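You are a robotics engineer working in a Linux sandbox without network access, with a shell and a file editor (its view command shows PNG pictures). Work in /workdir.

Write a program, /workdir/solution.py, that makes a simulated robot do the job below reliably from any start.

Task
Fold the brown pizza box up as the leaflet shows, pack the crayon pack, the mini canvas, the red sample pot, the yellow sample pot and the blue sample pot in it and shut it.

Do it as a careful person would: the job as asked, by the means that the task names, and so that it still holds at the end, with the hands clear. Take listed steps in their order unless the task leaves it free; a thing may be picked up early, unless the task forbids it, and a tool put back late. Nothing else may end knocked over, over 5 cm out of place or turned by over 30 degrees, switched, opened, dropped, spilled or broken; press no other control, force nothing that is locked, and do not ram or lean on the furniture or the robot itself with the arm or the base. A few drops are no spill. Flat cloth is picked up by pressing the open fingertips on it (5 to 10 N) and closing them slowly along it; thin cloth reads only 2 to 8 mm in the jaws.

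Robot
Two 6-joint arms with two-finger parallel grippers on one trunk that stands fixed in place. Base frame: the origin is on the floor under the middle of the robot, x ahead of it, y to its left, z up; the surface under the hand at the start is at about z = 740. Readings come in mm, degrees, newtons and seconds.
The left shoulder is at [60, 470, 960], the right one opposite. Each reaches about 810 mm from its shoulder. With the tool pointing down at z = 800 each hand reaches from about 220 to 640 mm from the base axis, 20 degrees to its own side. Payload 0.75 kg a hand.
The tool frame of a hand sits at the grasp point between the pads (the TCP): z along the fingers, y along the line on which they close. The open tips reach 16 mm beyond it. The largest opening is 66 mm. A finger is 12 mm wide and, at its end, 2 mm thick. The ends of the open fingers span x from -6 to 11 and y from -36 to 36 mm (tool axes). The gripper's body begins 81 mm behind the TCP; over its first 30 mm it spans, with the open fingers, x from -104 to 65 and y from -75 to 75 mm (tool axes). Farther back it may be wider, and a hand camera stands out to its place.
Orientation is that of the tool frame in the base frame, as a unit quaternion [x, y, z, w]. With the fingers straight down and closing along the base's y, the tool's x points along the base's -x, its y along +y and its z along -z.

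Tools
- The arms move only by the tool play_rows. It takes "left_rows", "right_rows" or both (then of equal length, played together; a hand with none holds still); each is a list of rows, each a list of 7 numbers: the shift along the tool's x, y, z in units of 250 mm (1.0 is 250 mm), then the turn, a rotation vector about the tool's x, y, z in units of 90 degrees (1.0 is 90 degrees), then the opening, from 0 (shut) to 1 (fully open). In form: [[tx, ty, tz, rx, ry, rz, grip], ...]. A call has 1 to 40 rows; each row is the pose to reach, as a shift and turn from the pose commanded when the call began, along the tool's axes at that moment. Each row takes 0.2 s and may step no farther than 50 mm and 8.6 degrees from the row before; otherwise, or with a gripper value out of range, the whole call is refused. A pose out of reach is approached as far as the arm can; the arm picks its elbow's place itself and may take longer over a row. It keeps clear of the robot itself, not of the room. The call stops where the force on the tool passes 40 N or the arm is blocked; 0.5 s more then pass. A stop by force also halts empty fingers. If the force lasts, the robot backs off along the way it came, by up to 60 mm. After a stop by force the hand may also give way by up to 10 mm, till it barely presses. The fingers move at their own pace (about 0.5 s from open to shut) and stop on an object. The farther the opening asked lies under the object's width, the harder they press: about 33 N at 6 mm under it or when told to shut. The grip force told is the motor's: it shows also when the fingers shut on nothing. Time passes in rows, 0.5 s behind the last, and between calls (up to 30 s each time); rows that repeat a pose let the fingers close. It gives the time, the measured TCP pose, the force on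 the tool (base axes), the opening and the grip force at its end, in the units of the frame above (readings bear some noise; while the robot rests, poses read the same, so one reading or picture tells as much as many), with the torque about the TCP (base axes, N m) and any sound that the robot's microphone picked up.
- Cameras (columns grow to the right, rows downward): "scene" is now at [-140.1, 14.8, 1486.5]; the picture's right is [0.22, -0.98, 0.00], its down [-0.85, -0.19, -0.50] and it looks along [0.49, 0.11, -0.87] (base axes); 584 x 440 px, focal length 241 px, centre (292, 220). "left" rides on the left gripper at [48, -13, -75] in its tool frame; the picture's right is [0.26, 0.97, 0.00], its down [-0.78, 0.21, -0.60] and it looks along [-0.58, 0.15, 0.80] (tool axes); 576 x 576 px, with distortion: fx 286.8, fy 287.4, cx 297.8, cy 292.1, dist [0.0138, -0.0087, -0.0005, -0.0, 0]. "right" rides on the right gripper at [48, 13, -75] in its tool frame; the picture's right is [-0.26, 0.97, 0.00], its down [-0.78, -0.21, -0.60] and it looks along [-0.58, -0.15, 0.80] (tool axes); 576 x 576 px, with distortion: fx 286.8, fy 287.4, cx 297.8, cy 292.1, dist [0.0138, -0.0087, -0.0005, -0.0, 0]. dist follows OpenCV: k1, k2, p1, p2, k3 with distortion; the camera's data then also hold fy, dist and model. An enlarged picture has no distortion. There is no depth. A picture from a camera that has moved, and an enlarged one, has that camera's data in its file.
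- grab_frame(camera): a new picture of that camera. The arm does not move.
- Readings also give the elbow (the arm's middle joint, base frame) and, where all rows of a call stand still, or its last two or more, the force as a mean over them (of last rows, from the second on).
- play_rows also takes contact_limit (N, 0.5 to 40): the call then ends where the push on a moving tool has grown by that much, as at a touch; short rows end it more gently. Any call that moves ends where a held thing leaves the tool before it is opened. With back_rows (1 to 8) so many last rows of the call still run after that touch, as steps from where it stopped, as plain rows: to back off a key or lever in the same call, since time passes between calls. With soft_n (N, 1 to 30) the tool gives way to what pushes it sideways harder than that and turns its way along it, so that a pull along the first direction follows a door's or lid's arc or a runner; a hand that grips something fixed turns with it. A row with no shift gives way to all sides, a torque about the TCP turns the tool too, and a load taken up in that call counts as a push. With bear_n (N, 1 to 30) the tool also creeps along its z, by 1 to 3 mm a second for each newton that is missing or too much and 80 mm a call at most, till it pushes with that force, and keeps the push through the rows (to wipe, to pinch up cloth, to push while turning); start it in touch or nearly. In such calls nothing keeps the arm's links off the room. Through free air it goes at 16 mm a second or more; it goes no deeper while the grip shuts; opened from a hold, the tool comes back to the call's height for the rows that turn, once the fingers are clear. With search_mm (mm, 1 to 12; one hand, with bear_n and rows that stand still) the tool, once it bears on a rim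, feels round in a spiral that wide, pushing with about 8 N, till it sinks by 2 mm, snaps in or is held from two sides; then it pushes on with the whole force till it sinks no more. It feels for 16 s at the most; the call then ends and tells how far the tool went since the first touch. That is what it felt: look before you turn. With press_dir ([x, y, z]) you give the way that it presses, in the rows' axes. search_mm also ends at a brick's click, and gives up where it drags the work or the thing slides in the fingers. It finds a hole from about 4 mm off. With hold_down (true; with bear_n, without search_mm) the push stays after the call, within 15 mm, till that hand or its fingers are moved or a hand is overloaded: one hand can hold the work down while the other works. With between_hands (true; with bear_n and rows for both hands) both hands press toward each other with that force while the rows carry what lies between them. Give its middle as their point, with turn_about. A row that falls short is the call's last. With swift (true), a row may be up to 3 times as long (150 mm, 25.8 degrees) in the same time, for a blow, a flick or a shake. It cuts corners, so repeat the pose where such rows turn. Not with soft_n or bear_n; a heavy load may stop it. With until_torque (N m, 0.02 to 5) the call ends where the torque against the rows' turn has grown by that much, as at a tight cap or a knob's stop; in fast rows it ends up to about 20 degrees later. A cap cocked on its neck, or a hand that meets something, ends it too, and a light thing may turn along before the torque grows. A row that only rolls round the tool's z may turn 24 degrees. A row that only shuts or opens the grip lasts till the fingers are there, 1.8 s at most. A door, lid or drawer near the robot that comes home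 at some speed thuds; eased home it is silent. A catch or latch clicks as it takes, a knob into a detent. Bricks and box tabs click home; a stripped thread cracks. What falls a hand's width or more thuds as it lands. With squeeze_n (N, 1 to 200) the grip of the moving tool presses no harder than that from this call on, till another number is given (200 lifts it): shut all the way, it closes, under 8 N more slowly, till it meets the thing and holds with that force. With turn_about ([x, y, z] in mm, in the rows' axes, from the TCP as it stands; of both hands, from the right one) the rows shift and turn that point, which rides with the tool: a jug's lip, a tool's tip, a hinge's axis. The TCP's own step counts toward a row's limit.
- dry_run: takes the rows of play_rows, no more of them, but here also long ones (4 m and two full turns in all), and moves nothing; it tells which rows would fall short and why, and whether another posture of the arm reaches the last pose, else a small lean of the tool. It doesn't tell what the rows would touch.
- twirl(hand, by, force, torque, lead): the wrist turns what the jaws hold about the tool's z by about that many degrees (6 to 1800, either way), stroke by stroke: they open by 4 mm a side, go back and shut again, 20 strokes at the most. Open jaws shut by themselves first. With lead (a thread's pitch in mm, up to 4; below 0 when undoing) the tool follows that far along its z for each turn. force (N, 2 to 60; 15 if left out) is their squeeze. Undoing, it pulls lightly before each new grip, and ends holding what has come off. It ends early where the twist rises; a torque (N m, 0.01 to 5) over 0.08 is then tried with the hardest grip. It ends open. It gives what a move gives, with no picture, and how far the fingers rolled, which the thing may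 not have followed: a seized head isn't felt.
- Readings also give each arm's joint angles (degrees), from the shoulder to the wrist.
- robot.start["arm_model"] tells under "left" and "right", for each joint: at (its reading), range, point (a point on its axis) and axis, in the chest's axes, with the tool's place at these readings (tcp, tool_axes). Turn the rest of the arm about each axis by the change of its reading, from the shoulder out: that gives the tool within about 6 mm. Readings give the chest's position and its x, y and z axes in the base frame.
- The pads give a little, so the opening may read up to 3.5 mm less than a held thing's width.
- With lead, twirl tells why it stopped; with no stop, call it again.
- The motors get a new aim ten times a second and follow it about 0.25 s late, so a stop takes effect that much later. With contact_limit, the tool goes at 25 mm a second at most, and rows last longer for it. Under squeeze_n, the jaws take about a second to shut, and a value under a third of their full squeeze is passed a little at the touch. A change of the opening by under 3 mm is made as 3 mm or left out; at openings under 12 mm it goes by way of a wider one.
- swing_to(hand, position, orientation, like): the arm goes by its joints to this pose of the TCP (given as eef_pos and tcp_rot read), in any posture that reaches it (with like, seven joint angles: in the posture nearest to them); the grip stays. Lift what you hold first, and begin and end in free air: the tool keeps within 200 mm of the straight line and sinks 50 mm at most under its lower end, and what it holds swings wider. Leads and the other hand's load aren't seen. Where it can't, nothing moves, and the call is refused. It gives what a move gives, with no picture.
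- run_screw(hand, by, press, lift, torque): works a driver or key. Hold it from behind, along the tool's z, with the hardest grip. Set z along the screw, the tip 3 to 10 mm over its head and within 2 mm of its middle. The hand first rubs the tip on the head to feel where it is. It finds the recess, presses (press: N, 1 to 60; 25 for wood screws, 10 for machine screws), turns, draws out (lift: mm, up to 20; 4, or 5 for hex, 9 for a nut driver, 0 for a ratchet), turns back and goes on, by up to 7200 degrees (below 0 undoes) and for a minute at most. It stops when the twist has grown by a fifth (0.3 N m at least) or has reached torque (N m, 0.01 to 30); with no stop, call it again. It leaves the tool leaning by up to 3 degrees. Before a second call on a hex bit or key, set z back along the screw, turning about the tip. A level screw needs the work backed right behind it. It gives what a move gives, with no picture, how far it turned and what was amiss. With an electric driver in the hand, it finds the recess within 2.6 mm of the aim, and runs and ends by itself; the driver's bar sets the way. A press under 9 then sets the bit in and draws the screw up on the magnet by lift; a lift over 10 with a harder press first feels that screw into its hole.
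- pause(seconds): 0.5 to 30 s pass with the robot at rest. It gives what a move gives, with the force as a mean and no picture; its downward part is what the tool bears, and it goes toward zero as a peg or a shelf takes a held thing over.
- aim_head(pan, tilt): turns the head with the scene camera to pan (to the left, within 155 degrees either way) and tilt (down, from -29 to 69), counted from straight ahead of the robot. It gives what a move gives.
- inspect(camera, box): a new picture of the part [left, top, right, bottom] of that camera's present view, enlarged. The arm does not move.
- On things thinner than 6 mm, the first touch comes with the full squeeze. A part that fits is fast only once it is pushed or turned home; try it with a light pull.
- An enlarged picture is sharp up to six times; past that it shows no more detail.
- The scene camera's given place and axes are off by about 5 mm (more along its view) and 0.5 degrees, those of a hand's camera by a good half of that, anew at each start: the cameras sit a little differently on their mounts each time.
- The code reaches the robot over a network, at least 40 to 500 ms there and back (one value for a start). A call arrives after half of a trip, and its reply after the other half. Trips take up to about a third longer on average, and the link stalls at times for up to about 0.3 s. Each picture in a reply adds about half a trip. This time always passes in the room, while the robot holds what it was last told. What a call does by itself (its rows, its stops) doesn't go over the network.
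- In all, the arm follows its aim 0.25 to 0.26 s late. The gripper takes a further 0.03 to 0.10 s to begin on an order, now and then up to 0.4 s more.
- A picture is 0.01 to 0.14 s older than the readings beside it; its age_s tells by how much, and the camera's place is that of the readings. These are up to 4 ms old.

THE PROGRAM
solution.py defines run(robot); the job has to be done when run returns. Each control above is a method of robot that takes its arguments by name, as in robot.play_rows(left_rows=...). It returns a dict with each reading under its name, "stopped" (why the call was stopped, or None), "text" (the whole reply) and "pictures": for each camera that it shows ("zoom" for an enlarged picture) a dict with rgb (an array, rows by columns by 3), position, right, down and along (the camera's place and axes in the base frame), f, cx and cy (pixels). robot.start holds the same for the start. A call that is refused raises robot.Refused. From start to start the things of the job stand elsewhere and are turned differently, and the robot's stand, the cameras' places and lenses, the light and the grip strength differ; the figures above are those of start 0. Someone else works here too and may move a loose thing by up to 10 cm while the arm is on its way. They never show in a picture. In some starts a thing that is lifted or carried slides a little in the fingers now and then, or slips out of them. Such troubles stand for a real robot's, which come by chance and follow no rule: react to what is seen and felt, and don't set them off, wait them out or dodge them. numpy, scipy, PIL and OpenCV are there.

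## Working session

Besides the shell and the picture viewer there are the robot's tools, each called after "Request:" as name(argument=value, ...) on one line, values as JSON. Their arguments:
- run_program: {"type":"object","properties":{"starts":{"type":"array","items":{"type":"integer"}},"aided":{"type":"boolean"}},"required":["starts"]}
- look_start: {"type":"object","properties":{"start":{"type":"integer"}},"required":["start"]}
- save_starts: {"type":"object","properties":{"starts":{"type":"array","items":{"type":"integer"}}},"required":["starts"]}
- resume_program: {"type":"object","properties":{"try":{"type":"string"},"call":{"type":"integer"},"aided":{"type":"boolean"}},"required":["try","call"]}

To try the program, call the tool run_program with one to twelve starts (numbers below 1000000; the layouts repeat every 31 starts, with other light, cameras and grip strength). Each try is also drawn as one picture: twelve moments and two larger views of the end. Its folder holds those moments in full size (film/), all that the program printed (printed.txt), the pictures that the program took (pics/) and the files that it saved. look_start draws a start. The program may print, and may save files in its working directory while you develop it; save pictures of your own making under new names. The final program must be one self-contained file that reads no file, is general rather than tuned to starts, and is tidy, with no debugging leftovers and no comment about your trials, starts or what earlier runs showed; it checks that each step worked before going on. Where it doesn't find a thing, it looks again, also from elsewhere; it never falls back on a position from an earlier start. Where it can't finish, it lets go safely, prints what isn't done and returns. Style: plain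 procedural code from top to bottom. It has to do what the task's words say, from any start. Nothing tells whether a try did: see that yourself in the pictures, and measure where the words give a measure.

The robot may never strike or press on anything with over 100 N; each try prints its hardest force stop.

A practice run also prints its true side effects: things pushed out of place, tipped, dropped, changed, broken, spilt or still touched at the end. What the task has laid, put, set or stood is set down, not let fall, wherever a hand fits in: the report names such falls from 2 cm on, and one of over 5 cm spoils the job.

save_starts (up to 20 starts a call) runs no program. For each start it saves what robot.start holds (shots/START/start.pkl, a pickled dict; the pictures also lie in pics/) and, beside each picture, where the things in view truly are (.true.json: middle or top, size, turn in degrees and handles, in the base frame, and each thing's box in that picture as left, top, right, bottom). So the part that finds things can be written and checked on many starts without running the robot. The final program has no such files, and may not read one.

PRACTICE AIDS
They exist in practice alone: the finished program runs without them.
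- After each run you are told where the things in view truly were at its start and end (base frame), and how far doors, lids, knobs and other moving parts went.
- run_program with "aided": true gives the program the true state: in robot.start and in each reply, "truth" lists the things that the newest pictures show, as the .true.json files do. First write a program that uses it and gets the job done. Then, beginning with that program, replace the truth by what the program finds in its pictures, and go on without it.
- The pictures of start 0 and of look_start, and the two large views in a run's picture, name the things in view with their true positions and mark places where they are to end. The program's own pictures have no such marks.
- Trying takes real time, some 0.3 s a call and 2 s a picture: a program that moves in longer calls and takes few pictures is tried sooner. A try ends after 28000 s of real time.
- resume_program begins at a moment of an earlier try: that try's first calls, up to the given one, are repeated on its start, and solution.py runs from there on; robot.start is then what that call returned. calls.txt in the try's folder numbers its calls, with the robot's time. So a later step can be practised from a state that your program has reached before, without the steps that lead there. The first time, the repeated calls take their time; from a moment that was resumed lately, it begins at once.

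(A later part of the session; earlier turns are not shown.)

```bash
cd /workdir && cat src/d_things.py && cat src/i_plan.py && cat src/dbg.py
```

```text
# ---------------------------------------------------------------- the things, the leaflet and the table

GREY, GREEN, CARDBOARD = (0, 0), (-0.35, -0.1), (0.25, -0.35)
RED, ORANGE, YELLOW, BLUE, VIOLET = (0.7, 0.05), (0.45, -0.4), (0.15, -0.7), (-0.25, 0.6), (0.15, 0.55)
STRIPES = [(x - 3.2, x + 3.2, -39, 17, hue) for x, hue in
           zip(np.linspace(-17, 17, 6), (RED, ORANGE, YELLOW, (-0.5, -0.3), BLUE, VIOLET))]
THINGS = {
    'crayon pack': dict(size=(50, 92, 17), look=(50, 92, GREEN, STRIPES)),
    'mini canvas': dict(size=(51, 76, 16), look=(57, 82, GREY, [
        (-25.5, 25.5, -38, 38, (0.55, -0.35)), (-25.5, 25.5, -18, -2, (-0.55, 0)), (-25.5, 25.5, -2, 24, (0.2, -0.55))])),
    'red sample pot': dict(size=(34, 34, 19), look=(30, 30, GREY, [(10.7, RED)])),
    'yellow sample pot': dict(size=(34, 34, 19), look=(30, 30, GREY, [(10.7, YELLOW)])),
    'blue sample pot': dict(size=(34, 34, 19), look=(30, 30, GREY, [(10.7, BLUE)]))}
LEAFLET = dict(size=(180, 420, 265), lean=0.53, drawn_at=45.,
               look=(110, 400, GREY, [(-40, 40, -137, -69, CARDBOARD), (-30, 30, 62, 144, CARDBOARD)]))


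def is_round(name):
    return 'pot' in name


def print_of(look, cell):
    """Hues (log red over green, log blue over green) of a print: a ground with discs and rectangles on it."""
    width, length, ground, patches = look
    x, y = [(np.arange(4 * round(size / cell)) - 2 * round(size / cell) + 0.5) * cell / 4 for size in (width, length)]
    x, y = np.meshgrid(x, y, indexing='ij')
    hues = np.tile(np.float32(ground), x.shape + (1,))
    for *shape, hue in patches:
        hues[np.hypot(x, y) < shape[0] if len(shape) == 1 else (x > shape[0]) & (x < shape[1]) & (y > shape[2]) & (y < shape[3])] = hue
    return cv2.GaussianBlur(cv2.resize(hues, None, fx=0.25, fy=0.25, interpolation=cv2.INTER_AREA), (0, 0), 0.7)


def find_print(view, look, z, middle, within, turns, cell, allowed=None):
    """Where on a level plane the picture is most like a print. Gives the likeness, the place and the turn."""
    if 'hues' not in view:
        logs = np.log(view['rgb'] + 12)
        view['hues'] = np.dstack([logs[..., 0] - logs[..., 1], logs[..., 2] - logs[..., 1]])
    wanted = print_of(look, cell)
    count = int(within / cell)
    xs, ys = [(np.arange(size + 2 * count) - count - (size - 1) / 2) * cell for size in wanted.shape[:2]]
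    grid = np.stack(np.meshgrid(xs, ys, [0.], indexing='ij'), -1)[:, :, 0]
    shifts = np.stack(np.meshgrid(*[np.arange(-count, count + 1) * cell] * 2, [0.], indexing='ij'), -1)[:, :, 0]
    origin, best = vec(middle[0], middle[1], z), (0., vec(*middle[:2]), 0.)
    for yaw in turns:
        pixels = project(view, grid @ rz(yaw).T + origin)
        hues = sample(view['hues'], pixels, 0) if cell > 2.5 else sample(view['hues'], pixels)
        hues[sample(view['hidden'], pixels, 1) > 0] = 0
        score = cv2.matchTemplate(hues, wanted, cv2.TM_CCOEFF_NORMED)
        score *= np.clip(cv2.matchTemplate(hues, wanted, cv2.TM_CCOEFF) / wanted.var((0, 1)).sum() / wanted[..., 0].size / 0.12, 0, 1)
        places = shifts @ rz(yaw).T + origin
        if allowed:
            score *= allowed(places)
        i, j = np.unravel_index(score.argmax(), score.shape)
        if score[i, j] > best[0]:
            best = float(score[i, j]), places[i, j, :2], float(yaw)
    return best


def distance_to(name, place, points):
    """How far level points lie outside a thing that stands at this place."""
    local = (points[..., :2] - place[:2]) @ rz(place[2])[:2, :2]
    half = vec(*THINGS[name]['size'][:2]) / 2
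    if is_round(name):
        return norm(local, axis=-1) - half[0]
    beyond = abs(local) - half
    return norm(np.maximum(beyond, 0), axis=-1) + np.minimum(beyond.max(-1), 0)


def spot(view, name, middle, within, lift=0., others=()):
    """A thing's x, y and turn, or None if it is not seen within that distance of the middle."""
    look, z = THINGS[name]['look'], TABLE + THINGS[name]['size'][2] + lift

    def allowed(places):
        return np.all([distance_to(other, place, places) > 8 for other, place in others], axis=0)
    turns = [0.] if is_round(name) else np.arange(0, 360, 10.)
    score, at, yaw = find_print(view, look, z, middle, within, turns, 2 if is_round(name) else 3, allowed if others else None)
    for step, cell in ((2.5, 1.5), (0.7, 0.6)):
        score, at, yaw = find_print(view, look, z, at, 3 * cell, [0.] if is_round(name) else yaw + step * np.arange(-3, 4), cell)
    log('spot', view['camera'], name, score, at, yaw)
    return vec(*at, yaw) if score > (0.8 if is_round(name) and within > 20 else 0.7) else None


def find_leaflet(view):
    """The middle of the leaflet's foot and its turn, from the two drawings in its bottom row."""
    z = TABLE + LEAFLET['drawn_at']
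    score, at, yaw = find_print(view, LEAFLET['look'], z, (650, 200), 330, np.arange(-16, 17, 2.), 4)
    score, at, yaw = find_print(view, LEAFLET['look'], z, at, 8, yaw + np.arange(-2, 2.1, 0.5), 2)
    log('leaflet', score)
    return vec(*(at - rz(yaw)[:2, 0] * LEAFLET['drawn_at'] * LEAFLET['lean']), yaw + 1.5) if score > 0.6 else None


def find_table(view):
    """The table's near edge (x) and its right and left edges (y), or the limits of what is known of it."""
    def edge(light, seen, positions, default):
        step = np.where(seen[4:] & seen[:-4], np.log((light[4:] + 5) / (light[:-4] + 5)), np.nan)
        step = vec(*[np.nanpercentile(row, 65) if np.isfinite(row).sum() > 20 else 0 for row in step])
        return positions[2:-2][step.argmax()] if step.max() > 0.3 else default
    card, xs, ends = np.concatenate(card_shapes(S['box'])), np.arange(250, 520, 2.), []
    for way, default in ((-1, card[:, 1].min() - 150), (1, card[:, 1].max())):
        ys = S['box']['y'] + way * np.arange(650, 100, -2.)
        light, seen = from_above(view, view['light'], xs, ys)
        ends.append(edge(light.T, seen.T, ys, default))
    xs, ys = np.arange(150, S['box']['x'], 2.), np.arange(ends[0] + 10, ends[1] - 10, 4.)
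    light, seen = from_above(view, view['light'], xs, ys)
    near = max(edge(light, seen, xs, 0.), xs[(seen.mean(1) > 0.4).argmax()] - 8)
    return (min(near, card[:, 0].min()), *ends)


# ---------------------------------------------------------------- where the box should lie for each step

STEPS = ('far side', 'near side', *EARS, 'front', 'roll', 'far wing', 'near wing', 'flap', 'back', 'pack', 'lid')
PLACES = np.arange(280, 501, 5.), np.arange(-80, 201, 5.), np.arange(-16, 17, 4.)
MOVE_COST, COST_PER = 1.5, vec(0.004, 0.004, 0.02)


def box_place():
    return vec(*[S['box'][k] for k in POSE])


def is_at(place):
    return abs((place - box_place()) * [1, 1, 2.5]).max() < 3.5


def ways_of(step):
    """The poses of each hand that bound the reach and the room that a step takes."""
    def pinned(name):
        return {PINS[name][0]: pin_way(name)}
    if step == 'front':
        return dict(left=pin_way('front of the base') + pin_way('base from the back'), right=edge_way(FOLDS[step]) + wall_way())
    if step in FOLDS:
        way = bend_way(FOLDS[step], 0)
        return dict(pinned(FOLDS[step].pin), left=edge_way(FOLDS[step]) + way[:3] + way[-4:])
    if step in EARS:
        return dict(pinned(EAR_PIN[EARS[step][1]]), **{HANDS[EARS[step][1] < 0]: ear_way(step)})
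    if step == 'roll':
        return dict(pinned('base from the back'), right=roll_way() + ridge_way())
    if step == 'back':
        return dict(right=front_grip_way(), left=[wing_grip(0, 50, 80), wing_grip(0, 50), wing_grip(70, 0), behind(-300, 20)])
    if step == 'pack':
        return dict(right=[tip((*SPOTS[name], 70), leaning(V + U * 0.7, 16 * is_round(name)) @ frame(-UP, V), 0, 50) for name in SPOTS])
    return dict(right=backstop_way() + [raised(cage(23, 214, 27), 60)] + tuck_way(), left=[behind(-300, 50), under_lid(86), on_lid(67, 85)])


def card_before(step):
    """The card's panels in the box's frame as they stand when a step begins."""
    done = STEPS[:STEPS.index(step)]
    box = {name: 90. for name in done + ('top', 'inner') * ('roll' in done) if name in PANELS}
    box.update({name: 40. for name in ('front', 'back') if name in done[-2:] and 'roll' not in done[-1:]})
    return [shape - TABLE * UP for shape in card_shapes(dict(box, x=0., y=0., yaw=0.))]


def footprint(shapes):
    """The distance from the shapes, on a grid in the box's frame with 2 mm cells."""
    mask = np.ones((500, 600), np.uint8)
    for shape in shapes:
        cv2.fillConvexPoly(mask, cv2.convexHull(np.round(shape[:, 1::-1] / 2 + 250).astype(np.int32)), 0)
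    return 2 * cv2.distanceTransform(mask, cv2.DIST_L2, 5)


@functools.lru_cache(None)
def demands_of(step):
    """What a step takes, in the box's frame: the places of the wrists, of the hands and of the card, the points
    that need the table under them, and the footprints of the card and of all that comes low over the table."""
    ways, card = ways_of(step), card_before(step)
    wrists = []
    for hand, way in ways.items():
        for p, R, _, *push in way:
            wrist = p - HAND * R[:, 2]
            wrists.append((hand, in_box(wrist), norm(wrist - shoulder(hand)) + reach_left(hand, p, R, -push[0][2] if push else 0)))
    hands = [in_box(hand_points(*point[:3])) for way in ways.values() for point in way]
    low = [points[points[:, 2] < 26] for points in hands if points[:, 2].min() < 26]
    hands = np.concatenate(hands)
    bearing = np.r_[hands[hands[:, 2] < 3], block((-60, 60), (-92 if step in ('roll', 'back', 'lid') else -45, 60), (0,))]
    return dict(wrists=wrists, hands=hands, card=np.concatenate(card), bearing=bearing, sliding=footprint(card), working=footprint(card + low))


def margins(step, places):
    """How much a step has to spare, in reach and in room, with the box at each of these places."""
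    need, facing, result = demands_of(step), rz(S['leaflet'][2])[:, 0], np.zeros(len(places))
    for yaw in np.unique(places[:, 2]):
        Q, at = rz(yaw), places[places[:, 2] == yaw] * [1, 1, 0] + TABLE * UP
        spare = [reach - norm(at + Q @ wrist - shoulder(hand), axis=1) for hand, wrist, reach in need['wrists']]
        solid = np.r_[need['hands'], need['card']] @ Q.T
        solid = solid[solid[:, 2] < LEAFLET['size'][2]]
        spare.append((vec(*S['leaflet'][:2], TABLE) - at) @ facing - (solid @ facing - LEAFLET['lean'] * solid[:, 2]).max() - 5)
        spare.append(at[:, 0] + (need['hands'][need['hands'][:, 2] < DECK[1] - TABLE + 10] @ Q[0]).min() - DECK[0] - S['shy'])
        spare += [at[:, k] + (need['bearing'] @ Q[k]).min() - S['table'][k] - 4 for k in (0, 1)]
        result[places[:, 2] == yaw] = np.min(spare, 0)
    return result


def joints_allow(step):
    return all(joint_room(inverse(hand, p, R)) > 4 for hand, way in ways_of(step).items() for p, R, *_ in way)


def distance_from(distances, places, points):
    """How far each point lies from a footprint, for each of the box's places."""
    x, y = points[:, 0] - places[:, :1], points[:, 1] - places[:, 1:2]
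    c, s = cos(places[:, 2:]), sin(places[:, 2:])
    u, v = np.round([c * x + s * y, c * y - s * x]).astype(int) // 2 + 250
    return distances[np.clip(u, 0, 499), np.clip(v, 0, 599)]


def plan_places(step, shunned=None):
    """The box's place for this step (away from a shunned one) and for each later step, with as few and as short moves as may be."""
    places = np.r_[[box_place()], block(*PLACES)]
    steps, to_go, onward = STEPS[STEPS.index(step):], [], 0.
    loose = np.reshape([S['things'][name] for name in loose_things()], (-1, 3))

    def cost_of_move(start):
        return MOVE_COST + abs(places - start) @ COST_PER
    for later in steps[::-1]:
        spare = margins(later, places)
        cost = np.where(spare < 0, 4 - spare, 0) + 0.005 * np.clip(12 - spare, 0, 12) ** 2 + 0.0005 * (places[:, 2] + 6) ** 2
        cost[0] = (4 - spare[0]) * (spare[0] < 0) + 9 * (not joints_allow(later))
        cost += 0.15 * (distance_from(demands_of(later)['working'], places, loose) < 30).sum(1)
        cost += 0.01 * np.maximum(0, S['table'][1] + 70 - places[:, 1] - demands_of(later)['card'][:, 1].min())
        if later == step and shunned is not None:
            cost += 4 * (abs((places - shunned) * [1, 1, 3]).max(1) < 18)
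        to_go.insert(0, cost + onward)
        moved = to_go[0][1:].reshape([len(axis) for axis in PLACES])
        for axis, rate in zip(PLACES, COST_PER):
            moved = (moved[..., None] + rate * abs(axis[:, None] - axis)[:, None, None]).min(0)
        onward = np.minimum(to_go[0], np.r_[(to_go[0] + cost_of_move(places[0])).min(), MOVE_COST + moved.ravel()])
    chosen, at = [], 0
    for costs in to_go:
        moved = costs + cost_of_move(places[at])
        at = at if costs[at] <= moved.min() else moved.argmin()
        chosen.append(places[at])
    log('plan', step, box_place(), *[(s, p, round(margins(s, p[None])[0])) for s, p, o in zip(steps, chosen, [box_place()] + chosen) if (p != o).any()], 'least', round(min(margins(s, p[None])[0] for s, p in zip(steps, chosen))))
    return list(zip(steps, chosen))


def room_left_by(plan):
    """A function that gives how far points lie from where the box will slide and the fingers will work on it.
    Points for the fingers that are to take a thing count only against the box as it will stand for packing."""
    areas, before = [], box_place()
    for step, place in plan:
        areas.append((demands_of(step)['working'], place[None]))
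        if (place != before).any():
            areas.append((demands_of(step)['sliding'], np.linspace(before, place, 12)))
        before = place

    def room(points, fingers=None):
        result = np.min([distance_from(distances, places, points).min(0) for distances, places in areas], 0)
        if fingers is not None:
            result = np.minimum(result, distance_from(demands_of('pack')['sliding'], before[None], fingers).min() + 6)
        return result
    return room


def in_the_way(room):
    return [name for name in loose_things() if room(outline_of(name, S['things'][name])).min() < 6]


def free_fingers(name, room):
    """Move the neighbour that most hems a thing in."""
    fingers = fingers_at(name, S['things'][name])
    gaps = {other: distance_to(other, S['things'][other], fingers).min() for other in loose_things() if other != name}
    return any(move_aside(other, room) for other in sorted(gaps, key=gaps.get) if gaps[other] < 15)


def give_way(name):
    """Slide the box away from a thing that it hems in."""
    box, shifts = S['box'], block(range(-60, 61, 20), range(-60, 61, 20), (0,))
    for shift in sorted(shifts, key=norm)[1:] if not can_grip(name, S['things'][name]) else ():
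        place = box_place() + shift
        S['box'] = dict(box, **dict(zip(POSE, place)))
        card, base = np.concatenate(card_shapes(S['box'])), card_shapes(S['box'], ['base'])[0]
        helps = (off_leaflet(card).min() > 8 and on_table(base, -20) and base[:, 0].min() > DECK[0] + 10
                 and can_grip(name, S['things'][name], True))
        S['box'] = box
        if helps and not set(in_the_way(lambda points: distance_from(card_footprint(), place[None], points))) - {name}:
            return slide_box(place)
    return False


def card_footprint():
    return footprint([in_box(shape) for shape in card_shapes(S['box'])])


def dislodge(names, *rooms):
    """Move one of these things aside, or else what hems one in: a neighbour or the box."""
    return (any(move_aside(name, room) for room in rooms for name in names)
            or any(free_fingers(name, rooms[-1]) for name in names) or any(give_way(name) for name in names))


def clear_away(plan):
    """Move the things that are in the way of the plan's first step aside, and before the box is first worked on or
    moved, those that will be in the way or hemmed in later. Gives whether the first step has room."""
    now, later = room_left_by(plan[:1]), room_left_by(plan)
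    for _ in range(10):
        if not in_the_way(now) or not dislodge(in_the_way(now), later, now):
            break
    if plan[0][0] == STEPS[0] or not is_at(plan[0][1]):
        for name in THINGS:
            if name in loose_things() and later(outline_of(name, S['things'][name]), fingers_at(name, S['things'][name])).min() <= 6:
                move_aside(name, later)
    return not in_the_way(now)


def carried_to(place, point):
    """Where a pose comes to that goes along with the box to a place."""
    return rz(place[2]) @ in_box(point[0]) + [place[0], place[1], TABLE], rz(place[2] - S['box']['yaw']) @ point[1]


def next_stretch(rest):
    """The box's places along the next part of this much way, kept off the leaflet."""
    path = np.linspace(box_place(), box_place() + rest / max(1, abs(rest / [70, 70, 10]).max()), 10)
    for place in path[1:]:
        place[0] -= max(0, 5 - off_leaflet(np.concatenate(card_shapes(dict(S['box'], **dict(zip(POSE, place)))))).min())
    return path


def box_slid_to(place):
    """Look at the box after it has been slid to about this place, and have what is packed go along."""
    yaw, packed = S['box']['yaw'], {name: in_box(vec(*S['things'][name][:2], TABLE)) for name in THINGS if is_packed(name)}
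    S['box'].update(zip(POSE, place))
    observe()
    for name, at in packed.items():
        S['things'][name] = vec(*at_box(at)[:2], S['things'][name][2] + S['box']['yaw'] - yaw)


def pull(goal):
    """Slide the box to a place by its front wall. Gives False if the right hand does not reach so far."""
    poses = [carried_to(place, point) for place in (box_place(), goal) for point in front_grip_way()[:2]]
    if any(joint_room(inverse('right', *point)) < 4 or reach_left('right', *point) < -2 for point in poses):
        return False
    grip_front()
    for _ in range(5):
        if not is_at(goal):
            path = next_stretch(goal - box_place())
            move('right', *[carried_to(place, aim('right')) + (0, -3 * UP) for place in path[1:]], step=8)
            box_slid_to(path[-1])
    lift_off('right')
    box_slid_to(box_place())
    log('pulled', goal, box_place())
    return True


def drag(goal):
    """Slide the box to a place under the fingertips of both hands, or some of the way under the one that reaches it.
    Gives False if neither does."""
    if angle_of('back') > 9:
        spots = dict(right=[(0, -20), *SPOTS.values()], left=[])
    else:
        spots = dict(right=[(0, -15)] if angle_of('front') > 3 else [(0, -60), (0, -175)], left=[(0, 230), (0, 170), (0, 120)])
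        spots['left'] = sorted([spot for spot in spots['left'] if spot[1] - spots['right'][0][1] >= 180],
                               key=lambda spot: abs(norm(at_box((*spot, 0)) - shoulder('left')) - 520))

    def on_card(spot, place):
        return rz(place[2]) @ vec(*spot, 0) + [place[0], place[1], TABLE]
    holds = {}
    for hand in HANDS:
        park(hand)
    for hand in HANDS[::-1]:
        clearance = clearance_for(hand)
        for spot, tilt in itertools.product(spots[hand], TILTS[:4]):
            fit = [hold_of(yaw, tilt) for yaw in ALL_ROUND if room_at(hand, on_card(spot, goal), hold_of(yaw, tilt), -4, 0, off_fixtures) > 8]
            hold = best_hold(hand, on_card(spot, box_place()), fit, -4, 0, clearance, 10)
            if hold is not None:
                holds[hand] = spot, hold
                travel(hand, *grasp_pose(on_card(spot, box_place()), hold, 65, 0))
                break
    if not holds:
        return False
    check_unmoved()
    start = box_place()  # dev
    play({hand: trace(hand, [grasp_pose(at_box((*spot, 0)), hold, z, 0) + (-f * UP,) for z, f in ((8, 0), (-4, 0), (-4, 6))], 8)
          for hand, (spot, hold) in holds.items()}, squeeze_n=200)
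    level = {hand: np.clip(tip_now(hand, 0)[2] - 5, -7, 3) for hand in holds}
    for _ in range(7 if len(holds) > 1 else 1):
        rest, under = (goal - box_place()) * [1, 1, len(holds) - 1], {hand: tip_now(hand, 0) for hand in holds}
        if is_at(box_place() + rest) or any(norm(under[hand][:2] - holds[hand][0]) > 30 for hand in holds):
            break
        path, tracks = next_stretch(rest), {}
        for hand, (_, hold) in holds.items():
            tips = [on_card(under[hand][:2], place) for place in path]
            tracks[hand] = trace(hand, [grasp_pose(b - 5 * hold[:, 2], hold, level[hand], 0) + (3 * unit(b - a + 1e-6) - 8 * UP,)
                                        for a, b in zip(tips, tips[1:])])
        play(tracks)
        box_slid_to(path[-1])
    play({hand: trace(hand, [raised(pose(hand) + (0,), z) for z in (2, 70)], 12) for hand in holds})
    box_slid_to(box_place())
    log('dragged', {h: holds[h][0] for h in holds}, start, goal, box_place())
    return True


def slide_box(goal):
    return angle_of('back') > 9 and pull(goal) or drag(goal)


def make_room(step, shunned=None):
    """Have the box where the step can be done, with nothing in the way."""
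    for _ in range(8):
        refresh_things()
        plan = plan_places(step, shunned)
        goal = plan[0][1]
        if not clear_away(plan):
            goal = next((place for place in np.linspace(goal, box_place(), 12)[:-2] if not in_the_way(room_left_by([(step, place)]))), None)
            if goal is None:
                raise Hitch('things stay in the way of the box')
        elif is_at(goal):
            return
        if not slide_box(goal):
            if margins(step, box_place()[None])[0] < -5 or in_the_way(room_left_by([(step, box_place())])):
                raise Hitch('neither hand can slide the box')
            return


import pickle, builtins, time, inspect
np.set_printoptions(precision=1, suppress=True, linewidth=250)
_LOG = []
def _f(x):
    if isinstance(x, dict): return '{' + ' '.join(f'{k}={_f(v)}' for k, v in x.items()) + '}'
    if isinstance(x, (tuple, list)): return '(' + ' '.join(str(_f(v)) for v in x) + ')'
    if isinstance(x, float): return round(float(x), 2 if abs(x) < 2 else 1)
    if isinstance(x, np.ndarray): return '[' + ' '.join(f'{v:.1f}' for v in x.ravel()) + ']'
    return x
def log(*a):
    if not _LOG: _LOG.append(open('log.txt', 'a'))
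    builtins.print(f"#{S.get('calls',0)} {S['now']['time_s']:.0f}s", *[_f(x) for x in a], file=_LOG[0], flush=True)
TRUE = {'front': 'front wall', 'top': 'wall top', 'inner': 'inner wall', 'back': 'back wall', 'lid': 'lid', 'flap': 'lid flap'}
for _e, _t in (('near', 'left'), ('far', 'right')):
    TRUE.update({_e + ' side': _t + ' side', _e + ' front ear': _t + ' front ear', _e + ' back ear': _t + ' back ear', _e + ' wing': _t + ' lid wing'})
def hook(name, r):
    S['calls'] = S.get('calls', 0) + 1
    if r.get('truth'):
        S['truth'] = {t['name'].replace('brown pizza box', 'box'): t for t in r['truth']}
        S.setdefault('all', {}).update(S['truth'])
    if r.get('truth') and name:
        T = S['all']; last = S.setdefault('last', {}); now = {n: T['box ' + t]['now'] for n, t in TRUE.items() if 'box ' + t in T}
        if 'box' in T: now.update(x=T['box']['centre'][0], y=T['box']['centre'][1], yaw=T['box']['yaw'], tilt=T['box'].get('tilt', 0), z=T['box']['centre'][2])
        ch = {k: v for k, v in now.items() if abs(v - last.get(k, v)) > (2 if k in TRUE else 0.9)}
        last.update({k: v for k, v in now.items() if k in ch or k not in last})
        fr = [f for f in inspect.stack(0)[2:8] if f.function not in ('play', 'move', 'call', 'settle', 'grab', 'enlarge')]
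        if ch or name == 'play_rows':
            builtins.print(f"#{S['calls']} {name[:4]} {fr[0].function if fr else ''}", _f(ch), file=open('trace.txt', 'a'))
    if r.get('stopped'): log('  STOP', r['stopped'][:110])
    for l in r.get('text', '').split('\n'):
        if any(w in l for w in ('sound', 'heard', 'out of reach', 'click', 'thud', 'kept', 'short')): log('  >>', l[:200])
    for c, pic in (r.get('pictures') or {}).items():
        if name:
            pic = dict(pic, rgb=cv2.imencode('.jpg', np.asarray(pic['rgb'], np.uint8), [1, 96])[1])
            pickle.dump(dict(pic=pic, r={k: v for k, v in S['now'].items() if k not in ('pictures', 'truth')}, truth=S.get('truth'), all=S.get('all'),
                             S={k: v for k, v in S.items() if k not in ('robot', 'now', 'whole', 'truth', 'all')}), open(f"v{S['calls']:04d}_{c}.pkl", 'wb'))
def st(h, tag=''):
    p, R = pose(h); a, A = aim(h); r = S['now']
    log(' ', tag, h[0], 'err', p - a, 'tipz', p[2] + 16 * R[2, 2] - TABLE, 'F', np.array(r[h + '_ft_force']), 'g', r[h + '_grip_width'])
def note(before, box, loose, share, stray):
    T = S.get('all', {}); b = T.get('box'); true = lambda n: T.get('box ' + TRUE[n], {}).get('now')
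    log('  see', vec(box['x'], box['y'], box['yaw']), 'share', share, 'stray' * bool(stray), b and vec(box['x'] - b['centre'][0], box['y'] - b['centre'][1], box['yaw'] - b['yaw']),
        {n: (float(box.get(n, 0)), true(n)) for n in TRUE if n in loose or true(n) is not None and abs(true(n) - box.get(n, 0)) > 5})

_play = play
def play(tracks, *a, **k):
    try: _play(tracks, *a, **k)
    finally:
        Q = rz(S.get('box', {}).get('yaw', 0))
        builtins.print('      ', *[f"{h[0]} tip {_f(in_box(pose(h)[0] + 16 * pose(h)[1][:, 2])) if 'box' in S else ''} err {_f((pose(h)[0] + 16 * pose(h)[1][:, 2] - aim(h)[0] - 16 * aim(h)[1][:, 2]) @ Q)} F {_f(np.array(S['now'][h + '_ft_force']) @ Q)} g {opening(h)}" for h in tracks], *[f"pin {norm(S['now'][h + '_ft_force']):.0f}" for h in S['pinned'] if h not in tracks], file=open('trace.txt', 'a'))
def restore(robot, folder, number):
    import glob
    begin(robot)
    d = pickle.load(open(glob.glob(f'/workdir/runs/{folder}/v{number:04d}_*.pkl')[0], 'rb')); S.update(d['S']); S['all'] = d.get('all') or {}
    S['whole'] = grab('scene')
```

```bash
cd /workdir && cat src/a_base.py src/b_move.py
```

```text
"""Fold the pizza box up as its leaflet shows, pack the five things in it and shut it.

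Lengths are in mm, angles in degrees, forces in N. In the box's frame u runs across the box, away from the
robot, v runs from the front wall to the lid, and z counts from the table.
"""
import collections
import functools
import itertools
import re

import cv2
import numpy as np
from numpy.linalg import norm
from scipy.spatial import ConvexHull, cKDTree
from scipy.spatial.transform import Rotation

HANDS = ('left', 'right')
SIDE = {'left': -1, 'right': 1}
TABLE = 740.0
U, V, UP = np.eye(3)
DOWN = np.diag([-1., 1., -1.])
S = {}


class Hitch(Exception):
    """A try at a step went wrong; the step may be tried again."""


class GiveUp(Exception):
    """The job cannot be finished."""


# ---------------------------------------------------------------- geometry

def vec(*a):
    return np.array(a, float)


def sin(a):
    return np.sin(np.radians(a))


def cos(a):
    return np.cos(np.radians(a))


def unit(v):
    v = np.asarray(v, float)
    return v / norm(v)


def turn(rotvec):
    """Rotation matrix of a rotation vector given in degrees."""
    return cv2.Rodrigues(np.radians(np.asarray(rotvec, float)))[0]


def turn_of(R):
    return np.degrees(Rotation.from_matrix(R).as_rotvec())


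def rx(a):
    c, s = cos(a), sin(a)
    return np.array([[1, 0, 0], [0, c, -s], [0, s, c]])


def ry(a):
    c, s = cos(a), sin(a)
    return np.array([[c, 0, s], [0, 1, 0], [-s, 0, c]])


def rz(a):
    c, s = cos(a), sin(a)
    return np.array([[c, -s, 0], [s, c, 0], [0, 0, 1]])


def heading(v):
    return np.degrees(np.arctan2(v[1], v[0]))


def wrap(a):
    return (a + 180) % 360 - 180


def frame(z, y):
    """Tool axes with the fingers along z, closing as nearly as possible along y."""
    z = unit(z)
    x = unit(np.cross(y, z))
    return np.c_[x, np.cross(z, x), z]


# ---------------------------------------------------------------- arm model

LIMITS = np.array([[-175, 175], [-104, 70], [2, 178], [-175, 175], [-105, 126], [-175, 175]], float)
FLANGE = np.array([[0, 0, 1], [0, 1, 0], [-1, 0, 0.]])
STIFFNESS = vec(2.6, 3.5, 5.5, 1.3, 2.4, 1.0)
UPPER_ARM, FOREARM, HAND = vec(60, 0, 300), 300., 200.


def shoulder(hand):
    return vec(60, -470 * SIDE[hand], 960)


def chain(hand, q):
    """A point and the axis of each joint, and the TCP's place and axes."""
    s, sh = SIDE[hand], shoulder(hand)
    R1 = rz(s * q[0])
    R2 = R1 @ ry(q[1])
    R3 = R2 @ ry(q[2] - 90)
    R4 = R3 @ rx(s * q[3])
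    R5 = R4 @ ry(q[4])
    R6 = R5 @ rx(s * q[5])
    elbow = sh + R2 @ UPPER_ARM
    wrist = elbow + R3[:, 0] * FOREARM
    axes = np.array([s * UP, R1[:, 1], R1[:, 1], s * R3[:, 0], R4[:, 1], s * R5[:, 0]])
    return np.array([sh, sh, elbow, wrist, wrist, wrist]), axes, wrist + HAND * R6[:, 0], R6 @ FLANGE


def forward(hand, q):
    return chain(hand, q)[2:]


def inverse(hand, p, R, flip=False):
    """Joint angles (elbow up) for a TCP pose, or None beyond the arm's length."""
    s = SIDE[hand]
    d = p - HAND * R[:, 2] - shoulder(hand)
    r, a = np.hypot(d[0], d[1]), norm(UPPER_ARM)
    far = np.hypot(r, d[2])
    c = (a * a + far * far - FOREARM ** 2) / (2 * a * far)
    if abs(c) > 1:
        return None
    rise = np.arctan2(d[2], r) + np.arccos(c)
    q1 = np.degrees(np.arctan2(UPPER_ARM[2], UPPER_ARM[0]) - rise)
    pitch = -np.degrees(np.arctan2(d[2] - a * np.sin(rise), r - a * np.cos(rise)))
    M = (rz(heading(d)) @ ry(pitch)).T @ R @ FLANGE.T
    f = -1 if flip else 1
    return vec(s * heading(d), q1, pitch - q1 + 90,
               s * np.degrees(np.arctan2(f * M[1, 0], -f * M[2, 0])),
               f * np.degrees(np.arccos(np.clip(M[0, 0], -1, 1))),
               s * np.degrees(np.arctan2(f * M[0, 1], f * M[0, 2])))


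def joint_room(q):
    return -99. if q is None else min((q - LIMITS[:, 0]).min(), (LIMITS[:, 1] - q).min())


def reach_left(hand, p, R, push=0.):
    """How much farther the wrist could be from the shoulder at this pose, while the hand presses down with a push."""
    wrist = p - HAND * R[:, 2] - shoulder(hand)
    return (norm(UPPER_ARM) + FOREARM) * cos(max(11.4, 10.5 + 0.16 * push - wrist[2] / 10)) - norm(wrist)


def friction_band(hand, q):
    """Middle and half width of the lead that the command needs over each joint to move it."""
    points, axes, p, R = chain(hand, q)
    lever = -np.cross(p - 120 * R[:, 2] - points, UP)
    lever = (lever * axes).sum(1) / 300
    middle = vec(0, -0.13 - 0.90 * lever[1], -0.2 * lever[2], -2.4 * lever[3], -0.07 - 1.2 * lever[4], 0)
    return middle, vec(0.18, 0.62 + 0.34 * abs(lever[1]), 0.42, 0.2, 0.27, 0.2)


# ---------------------------------------------------------------- motion

def call(name, **args):
    reply = getattr(S['robot'], name)(**args)
    if 'left_eef_pos' in reply:
        S['now'] = reply
    S['heard'] += str(reply.get('heard') or '')
    hook(name, reply)
    return reply


def read_pose(hand):
    now = S['now']
    return np.array(now[hand + '_eef_pos'], float), Rotation.from_quat(now[hand + '_tcp_rot']).as_matrix()


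def read_joints(hand):
    told = np.delete(np.array(S['now'][hand + '_joint angles'], float), 2)
    finer = inverse(hand, *read_pose(hand), told[4] < 0)
    return finer if finer is not None and abs(finer - told).max() < 0.5 else told


def joints(hand):
    """The joint angles as they are believed truly to be."""
    return read_joints(hand) + S['offset'][hand]


def pose(hand):
    return forward(hand, joints(hand))


def aim(hand):
    return forward(hand, S['aim'][hand])


def opening(hand):
    return S['now'][hand + '_grip_width']


def begin(robot):
    S.update(robot=robot, now=robot.start, step=STEPS[0], heard='', things={}, leaflet=None, load=None, pinned={}, firm={}, stowed=set(),
             pushes=collections.Counter(), shy=0., random=np.random.default_rng(0),
             offset={h: np.zeros(6) for h in HANDS}, mount={c: np.zeros(6) for c in HANDS + ('scene',)})
    S.update(aim={h: joints(h) for h in HANDS}, lean={h: np.zeros(6) for h in HANDS},
             push={h: np.zeros(3) for h in HANDS}, command={h: read_pose(h) for h in HANDS},
             grip={h: min(66., opening(h)) for h in HANDS})


def command_for(hand, q, lean, push):
    """The pose to command so that the joints stand at q while the fingertips exert the push."""
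    middle, half = friction_band(hand, q)
    points, axes, p, R = chain(hand, q)
    torque = (np.cross(p + 16 * R[:, 2] - points, push) * axes).sum(1) / 1000
    return forward(hand, q - S['offset'][hand] + middle + half * lean + torque / STIFFNESS)


def trace(hand, way, step=15.):
    """Joint angles, openings and pushes along straight lines through (place, axes, opening, push) points."""
    q, grip, push = S['aim'][hand], S['grip'][hand], S['push'][hand]
    p0, R0 = forward(hand, q)
    track = []
    for point in way:
        p, R, g, f = [old if new is None else new
                      for old, new in zip((p0, R0, grip, np.zeros(3)), tuple(point) + (None,) * 3)]
        swing = turn_of(R0.T @ R)
        n = max(1, int(np.ceil(max(norm(p - p0) / step, norm(swing) / min(5.5, step / 2.5), norm(f - push) / 6) - 1e-6)))
        for t in np.arange(1, n + 1) / n:
            new = inverse(hand, p0 + t * (p - p0), R0 @ turn(t * swing), q[4] < 0)
            if joint_room(new) < 0 or abs(new - q).max() > 40:
                raise Hitch('the %s arm cannot follow its way' % hand)
            q = new
            track.append((q, grip + t * (g - grip), push + t * (f - push)))
        p0, R0, grip, push = p, R, g, f
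    return track


def commands(hand, track, length, rest):
    """Poses to command along a joint track: each joint is led by its friction, and the fingers, being quicker, follow a row later."""
    q, lean, (p, R) = S['aim'][hand], S['lean'][hand], S['command'][hand]
    track = track + [track[-1]] * (length - len(track) + (2 if rest else 0))
    grips = [S['grip'][hand]] + [grip for _, grip, _ in track]
    result = []
    for i, ((new, _, push), grip) in enumerate(zip(track, grips)):
        lean = np.clip(lean + (new - q) / 0.12, -1, 1) * (i < length + 1)
        q = new
        place, axes = command_for(hand, q, lean, push)
        swing = turn_of(R.T @ axes)
        share = 1 / max(1, norm(place - p) / 49, norm(swing) / 8.4)
        p, R = p + share * (place - p), R @ turn(share * swing)
        result.append((p, R, grip, q, lean, push))
    return result


def rows_to(hand, poses):
    p0, R0 = S['command'][hand]
    return [np.r_[R0.T @ (p - p0) / 250, turn_of(R0.T @ R) / 90, np.clip(g / 66, 0, 1)].tolist() for p, R, g, *_ in poses]


def settle(hand):
    """Command the hand's aim as an absolute pose."""
    q = S['aim'][hand]
    place, axes = command_for(hand, q, S['lean'][hand], S['push'][hand])
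    try:
        call('swing_to', hand=hand, position=place.tolist(), orientation=Rotation.from_matrix(axes).as_quat().tolist(),
             like=np.insert(q - S['offset'][hand], 2, 0).tolist())
        S['command'][hand] = place, axes
    except S['robot'].Refused as refusal:
        log('  REFUSED', str(refusal)[:200])
        stay(hand)
        S['command'][hand] = read_pose(hand)


def stay(hand):
    S['aim'][hand], S['lean'][hand], S['push'][hand] = joints(hand), np.zeros(6), np.zeros(3)


def play(tracks, rest=True, **options):
    """Play joint tracks, one for each hand named."""
    length = max(len(t) for t in tracks.values())
    todo = {h: commands(h, t, length, rest) for h, t in tracks.items()}
    while any(todo.values()):
        count = min(40, *map(len, todo.values()))
        try:
            reply = call('play_rows', **{h + '_rows': rows_to(h, todo[h][:count]) for h in todo}, **options)
        except S['robot'].Refused as refusal:
            for h in todo:
                settle(h)
            raise Hitch(str(refusal))
        why = reply['stopped'] or ('out of reach' if 'out of reach' in reply['text'] else '')
        if 'meet the robot' in reply['text']:
            S['shy'] = min(S['shy'] + 4, 20)
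        row = re.search(r'row (\d+)', why)
        done = min(count, max(1, int(row.group(1)))) if row else count
        for h in todo:
            p, R, S['grip'][h], S['aim'][h], S['lean'][h], S['push'][h] = todo[h][done - 1]
            S['command'][h] = p, R
            todo[h] = todo[h][done:]
        if why:
            pins = [h for h in S['pinned'] if h not in todo and h + ' hand): the force' in why]
            for h in pins:
                S['push'][h] = 0.75 * S['push'][h]
            harmless = pins or 'held thing' in why and S['load'] is None
            for h in HANDS:
                if h in todo and not harmless:
                    stay(h)
                settle(h)
            if not harmless:
                raise Hitch(why)


def move(hand, *way, step=15., **options):
    play({hand: trace(hand, way, step)}, **options)
```

```bash
cd /workdir && cat src/e_clear.py && cat build.sh final.py sub.py && ls runs/123_start247 | head -20 && sed -n 1,60p src/c_see.py
```

```text
# ---------------------------------------------------------------- keeping clear

PARK = {'left': (vec(290, 560, 990), DOWN), 'right': (vec(290, -450, 990), DOWN)}


def skin(piece, step):
    """Points all over the surface of a convex piece."""
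    points = []
    for a, b, c in piece[ConvexHull(piece, qhull_options='QJ').simplices]:
        n = int(2 * max(norm(b - a), norm(c - a), norm(c - b)) / step) + 1
        points += [a + (b - a) * i / n + (c - a) * j / n for i in range(n + 1) for j in range(n + 1 - i)]
    points = np.array(points)
    return np.r_[piece, points[np.unique(np.round(points / step), axis=0, return_index=True)[1]]]


def solid_of(name):
    width, length, height = THINGS[name]['size']
    if is_round(name):
        return np.array([rz(a) @ vec(width / 2, 0, z) for a in range(0, 360, 20) for z in (0, height)])
    return block((-width / 2, width / 2), (-length / 2, length / 2), (0, height))


BODY_SKIN = np.concatenate([skin(piece, 20) for piece in BODY])
FINGER_SKIN = skin(FINGER, 7)
THING_SKIN = {name: skin(solid_of(name), 5) for name in THINGS}
PANEL_SKIN = {name: np.r_[RIMS[name][0], skin(np.c_[panel[3], np.zeros(len(panel[3]))], 12)] for name, panel in PANELS.items()}


def hand_points(p, R, width):
    finger = FINGER_SKIN + [0, width / 2, 0]
    return np.r_[finger, finger * [1, -1, 1], BODY_SKIN] @ R.T + p


def arm_points(hand, q, width):
    points, _, p, R = chain(hand, q)
    forearm = np.linspace(points[2], points[3], 9)[:, None] + 42 * np.r_[np.eye(3), -np.eye(3)]
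    return np.r_[hand_points(p, R, width), forearm.reshape(-1, 3)]


def thing_points(name, place):
    return THING_SKIN[name] @ rz(place[2]).T + [place[0], place[1], TABLE]


def off_arm(points, links):
    """How far points lie outside an arm's forearm and gripper body."""
    (_, _, elbow, wrist, *_), _, p, R = links
    along, local = unit(wrist - elbow), (points - p) @ R
    gaps = [norm(points - elbow - np.clip((points - elbow) @ along, 0, FOREARM)[:, None] * along, axis=1) - 42]
    for piece in BODY:
        beyond = np.maximum(piece.min(0) - local, local - piece.max(0))
        gaps.append(norm(np.maximum(beyond, 0), axis=1) + np.minimum(beyond.max(1), 0))
    return np.min(gaps, 0)


def off_leaflet(points):
    if S['leaflet'] is None:
        return np.full(len(points), 99.)
    depth, width, height = LEAFLET['size']
    x, y, z = ((points - [*S['leaflet'][:2], TABLE]) @ rz(S['leaflet'][2])).T
    return np.max([(LEAFLET['lean'] * z - x) / np.hypot(1, LEAFLET['lean']), abs(y) - width / 2, z - height, x - depth], 0)


def off_deck(points):
    """How far points lie from the robot's deck, which is given a wider berth each time that an arm has balked at it."""
    return np.maximum(points[:, 0] - DECK[0], points[:, 2] - DECK[1]) - S['shy']


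def off_fixtures(points, enough=40.):
    return min(off_leaflet(points).min(), off_deck(points).min(), enough)


def clearance_for(hand, but=None):
    """A function that gives the least distance from some points to all that stands up from the table: card, things,
    leaflet, deck and the other arm, which parks while a thing is handled."""
    other = HANDS[hand == 'left']
    q = inverse(other, *PARK[other]) if but else S['aim'][other]
    links, loose = chain(other, q), [arm_points(other, q, S['grip'][other])]
    loose += [thing_points(name, place) for name, place in S['things'].items() if name != but]
    if 'box' in S:
        loose += [PANEL_SKIN[name] @ R.T + t for name, (R, t) in placements(S['box']).items()]
    loose = np.concatenate(loose)
    tree = cKDTree(loose[loose[:, 2] > TABLE + 5])

    def clearance(points, enough=40.):
        gaps = tree.query(points, distance_upper_bound=enough + 20)[0]
        near = points[np.isfinite(gaps)]
        return min(gaps.min(), off_arm(near, links).min(initial=99) - 7, off_fixtures(points, enough))
    return clearance


def leg(hand, q0, q1):
    """Joint angles, a row apart, that take the TCP along a straight line if they can."""
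    p0, p1 = forward(hand, q0)[0], forward(hand, q1)[0]
    count = 4
    while True:
        shares = np.arange(count + 1)[:, None] / count
        track = list(q0 + shares * (q1 - q0))
        straight = [inverse(hand, p0 + t * (p1 - p0), forward(hand, q)[1]) for t, q in zip(shares, track)]
        if all(joint_room(q) > 0 and abs(q - plain).max() < 30 for q, plain in zip(straight, track)):
            track = straight
        poses = [forward(hand, q) for q in track]
        stride = max(max(norm(b[0] - a[0]) / 40, norm(turn_of(a[1].T @ b[1])) / 7) for a, b in zip(poses, poses[1:]))
        if stride <= 1:
            return [0.7 * track[0] + 0.3 * track[1]] + track[1:]
        count = int(count * stride) + 1


def travel(hand, p, R, grip=None, *_):
    """Go to a pose in free air by the lowest way that keeps clear of everything."""
    if hand in S['pinned']:
        lift_off(hand)
    grip = S['grip'][hand] if grip is None else grip
    clearance, start, goal = clearance_for(hand), S['aim'][hand], inverse(hand, p, R)
    if joint_room(goal) < 0:
        raise Hitch('a place is out of the %s arm\'s reach' % hand)

    def room(q):
        at, axes = forward(hand, q)
        points = arm_points(hand, q, grip if norm(at - aim(hand)[0]) > 120 else max(grip, S['grip'][hand]))
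        if S['load'] is not None:
            points = np.r_[points, S['load'] @ axes.T + at]
        return min(clearance(points), points[:, 2].min() - TABLE)
    need, ends, best = min(25, room(start), room(goal)) - 3, (forward(hand, start), (p, R)), (-np.inf, None)
    for rise, back in [(None, 0)] + [(rise, back) for rise in (0, 40, 90, 150, 220) for back in (0, 80)]:
        stations = [start, goal]
        if rise is not None:
            level = max(at[2] for at, _ in ends) + rise
            stations[1:1] = [inverse(hand, vec(*at[:2], level) - back * unit((at - shoulder(hand)) * [1, 1, 0]), axes) for at, axes in ends]
        if any(joint_room(q) < 2 or reach_left(hand, *forward(hand, q)) < -2 for q in stations[1:-1]):
            continue
        track = [q for a, b in zip(stations, stations[1:]) if abs(a - b).max() > 0.01 or rise is None for q in leg(hand, a, b)]
        least = min(room(q) for a, b in zip([start] + track, track) for q in (b, (a + b) / 2)) if track else -np.inf
        if least > best[0]:
            best = least, track
        if least >= need:
            break
    log('  travel', hand, rise, back, len(best[1]), 'need', need, 'got', best[0]) if best[0] < max(need, 8) or (rise or 0) > 40 else None
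    if best[0] < min(need - 1, 5):
        raise Hitch('there is no clear way for the %s hand' % hand)
    play({hand: [(q, grip, np.zeros(3)) for q in best[1]]})
    if norm(pose(hand)[0] - p) > 9:
        log('  astray', hand, pose(hand)[0] - p)
        settle(hand)
        if norm(pose(hand)[0] - p) > 18:
            raise Hitch('the %s hand does not get to its place' % hand)


def lift_off(hand):
    """Take the push off, loosen the fingers and rise clear."""
    S['pinned'].pop(hand, None)
    p, R = pose(hand)
    rise = min(80, TABLE + 150 - p[2])
    if rise > 0:
        grip = max(S['grip'][hand], opening(hand) + 12 * (opening(hand) > 1.5))
        back = np.clip(5 - reach_left(hand, p + rise * UP, R), 0, 30) * unit((shoulder(hand) - p) * [1, 1, 0])
        move(hand, (p + UP, R), (p + 3 * UP, R, grip), (p + 3 * UP, R), (p + rise * UP + back, R), step=16, squeeze_n=200)


def park(hand):
    if norm(aim(hand)[0] - PARK[hand][0]) > 30:
        lift_off(hand)
        travel(hand, *PARK[hand], 66)
#!/bin/bash
# build.sh [main] : development build with logging
cd /workdir; ./mk.sh src/a_base.py src/b_move.py src/c_see.py src/d_things.py src/e_clear.py src/f_look.py src/g_fold.py src/h_carry.py src/i_plan.py src/j_main.py src/dbg.py "$@"
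"""Build the final solution.py from src/ without the development statements."""
import ast, re, sys
parts = 'a_base b_move c_see d_things e_clear f_look g_fold h_carry i_plan j_main'.split()
text = ''.join(open(f'/workdir/src/{p}.py').read() for p in parts)
DEV = {'log', 'hook', 'st', 'note'}
def is_dev(e):
    if isinstance(e, ast.IfExp): e = e.body
    return isinstance(e, ast.Call) and isinstance(e.func, ast.Name) and e.func.id in DEV
lines = text.split('\n'); drop = set()
for node in ast.walk(ast.parse(text)):
    if isinstance(node, ast.Expr) and is_dev(node.value):
        drop.update(range(node.lineno - 1, node.end_lineno))
text = '\n'.join(l for i, l in enumerate(lines) if i not in drop and not l.rstrip().endswith('# dev'))
tree = ast.parse(text); lines = text.split('\n')
for node in ast.walk(tree):
    if isinstance(node, ast.ExceptHandler) and node.name:
        if not any(isinstance(n, ast.Name) and n.id == node.name for b in node.body for n in ast.walk(b)):
            lines[node.lineno - 1] = lines[node.lineno - 1].replace(' as ' + node.name, '')
text = '\n'.join(lines); tree = ast.parse(text)
# report unused names
used = {n.id for n in ast.walk(tree) if isinstance(n, ast.Name) and isinstance(n.ctx, ast.Load)}
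for n in tree.body:
    names = [n.name] if isinstance(n, (ast.FunctionDef, ast.ClassDef)) else [t.id for t in ast.walk(n) if isinstance(t, ast.Name) and isinstance(t.ctx, ast.Store)] if isinstance(n, ast.Assign) else []
    for k in names:
        if k not in used and k != 'run': print('unused global', k)
for f in ast.walk(tree):
    if isinstance(f, ast.FunctionDef):
        loads = {n.id for n in ast.walk(f) if isinstance(n, ast.Name) and isinstance(n.ctx, ast.Load)}
        stores = {n.id for n in ast.walk(f) if isinstance(n, ast.Name) and isinstance(n.ctx, ast.Store)} | {a.arg for a in f.args.args}
        for k in stores - loads - {'_'}: print('unused in', f.name, k)
assert not DEV & used, DEV & used
out = sys.argv[1] if len(sys.argv) > 1 else '/workdir/solution.py'
open(out, 'w').write(text)
print(len(text.split('\n')), 'lines; longest', max(map(len, text.split('\n'))))
def sub(p,*pairs):
    p='/workdir/src/'+p; s=open(p).read()
    for a,b in zip(pairs[::2],pairs[1::2]):
        assert a in s,(p,a); s=s.replace(a,b)
    open(p,'w').write(s)
def between(p,a,b,new):
    p='/workdir/src/'+p; s=open(p).read(); i=s.index(a); j=s.index(b,i+1) if b else len(s)
    open(p,'w').write(s[:i]+new+s[j:])
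calls.txt
film
film.png
pics
printed.txt
solution.py


# ---------------------------------------------------------------- the card

CARD = 1.6
NEAR, FAR = -1, 1
END = {NEAR: 'near', FAR: 'far'}


def mirrored(half):
    return half + [(-u, v) for u, v in half[::-1]]


def card_panels():
    """Each panel's parent, a point on its crease, the way it leads off and its outline, all in the flat blank."""
    panels = {
        'base': (None, None, None, mirrored([(91, -94.6), (91, 94.6)])),
        'front': ('base', (0, -94.6), (0, -1), mirrored([(90.5, -146.6), (90.5, -94.6)])),
        'top': ('front', (0, -146.6), (0, -1), mirrored([(89, -151.5), (89, -146.6)])),
        'inner': ('top', (0, -151.5), (0, -1),
                  mirrored([(32.5, -201), (34.5, -203), (65.5, -203), (67.5, -201), (85, -201), (88, -151.5)])),
        'back': ('base', (0, 94.6), (0, 1), mirrored([(90.5, 94.6), (90.5, 146.6)])),
        'lid': ('back', (0, 146.6), (0, 1), mirrored([(87.5, 146.6), (87.5, 328.8)])),
        'flap': ('lid', (0, 328.8), (0, 1), mirrored([(82.5, 328.8), (71.5, 373)]))}
    for s, end in END.items():
        def own(outline):
            return [(s * u, v) for u, v in outline][::s]
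        panels[end + ' side'] = ('base', (91 * s, 0), (s, 0), own([(91, -92.2), (142.3, -92.2), (142.3, 92.2), (91, 92.2)]))
        panels[end + ' front ear'] = (end + ' side', (0, -92.2), (0, -1),
                                      own([(92.5, -92.2), (92.5, -150.5), (131, -150.5), (141, -131), (141, -92.2)]))
        panels[end + ' back ear'] = (end + ' side', (0, 92.2), (0, 1),
                                     own([(92.5, 92.2), (141, 92.2), (141, 128.5), (131, 148), (92.5, 148)]))
        panels[end + ' wing'] = ('lid', (87.5 * s, 0), (s, 0),
                                 own([(87.5, 149), (96, 152), (105, 159), (114, 170), (123, 184), (131.5, 201),
                                      (131.5, 306.5), (87.5, 323.5)]))
    return panels


PANELS = card_panels()


def rim_points(outline, step=4.):
    """Points along an outline, and the outward direction at each."""
    points, outward = [], []
    corners = np.c_[outline, np.zeros(len(outline))]
    for a, b in zip(corners, np.roll(corners, -1, 0)):
        length = norm(b - a)
        if length > 7:
            for t in np.linspace(2.5, length - 2.5, int(length / step)):
                points.append(a + (b - a) * t / length)
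                outward.append(np.cross(b - a, UP) / length)
    return np.array(points), np.array(outward)


RIMS = {name: rim_points(panel[3]) for name, panel in PANELS.items()}
OWNER = np.concatenate([[name] * len(RIMS[name][0]) for name in PANELS])
BOUNDS = {name: ConvexHull(panel[3]).equations for name, panel in PANELS.items()}


def with_children(names):
```

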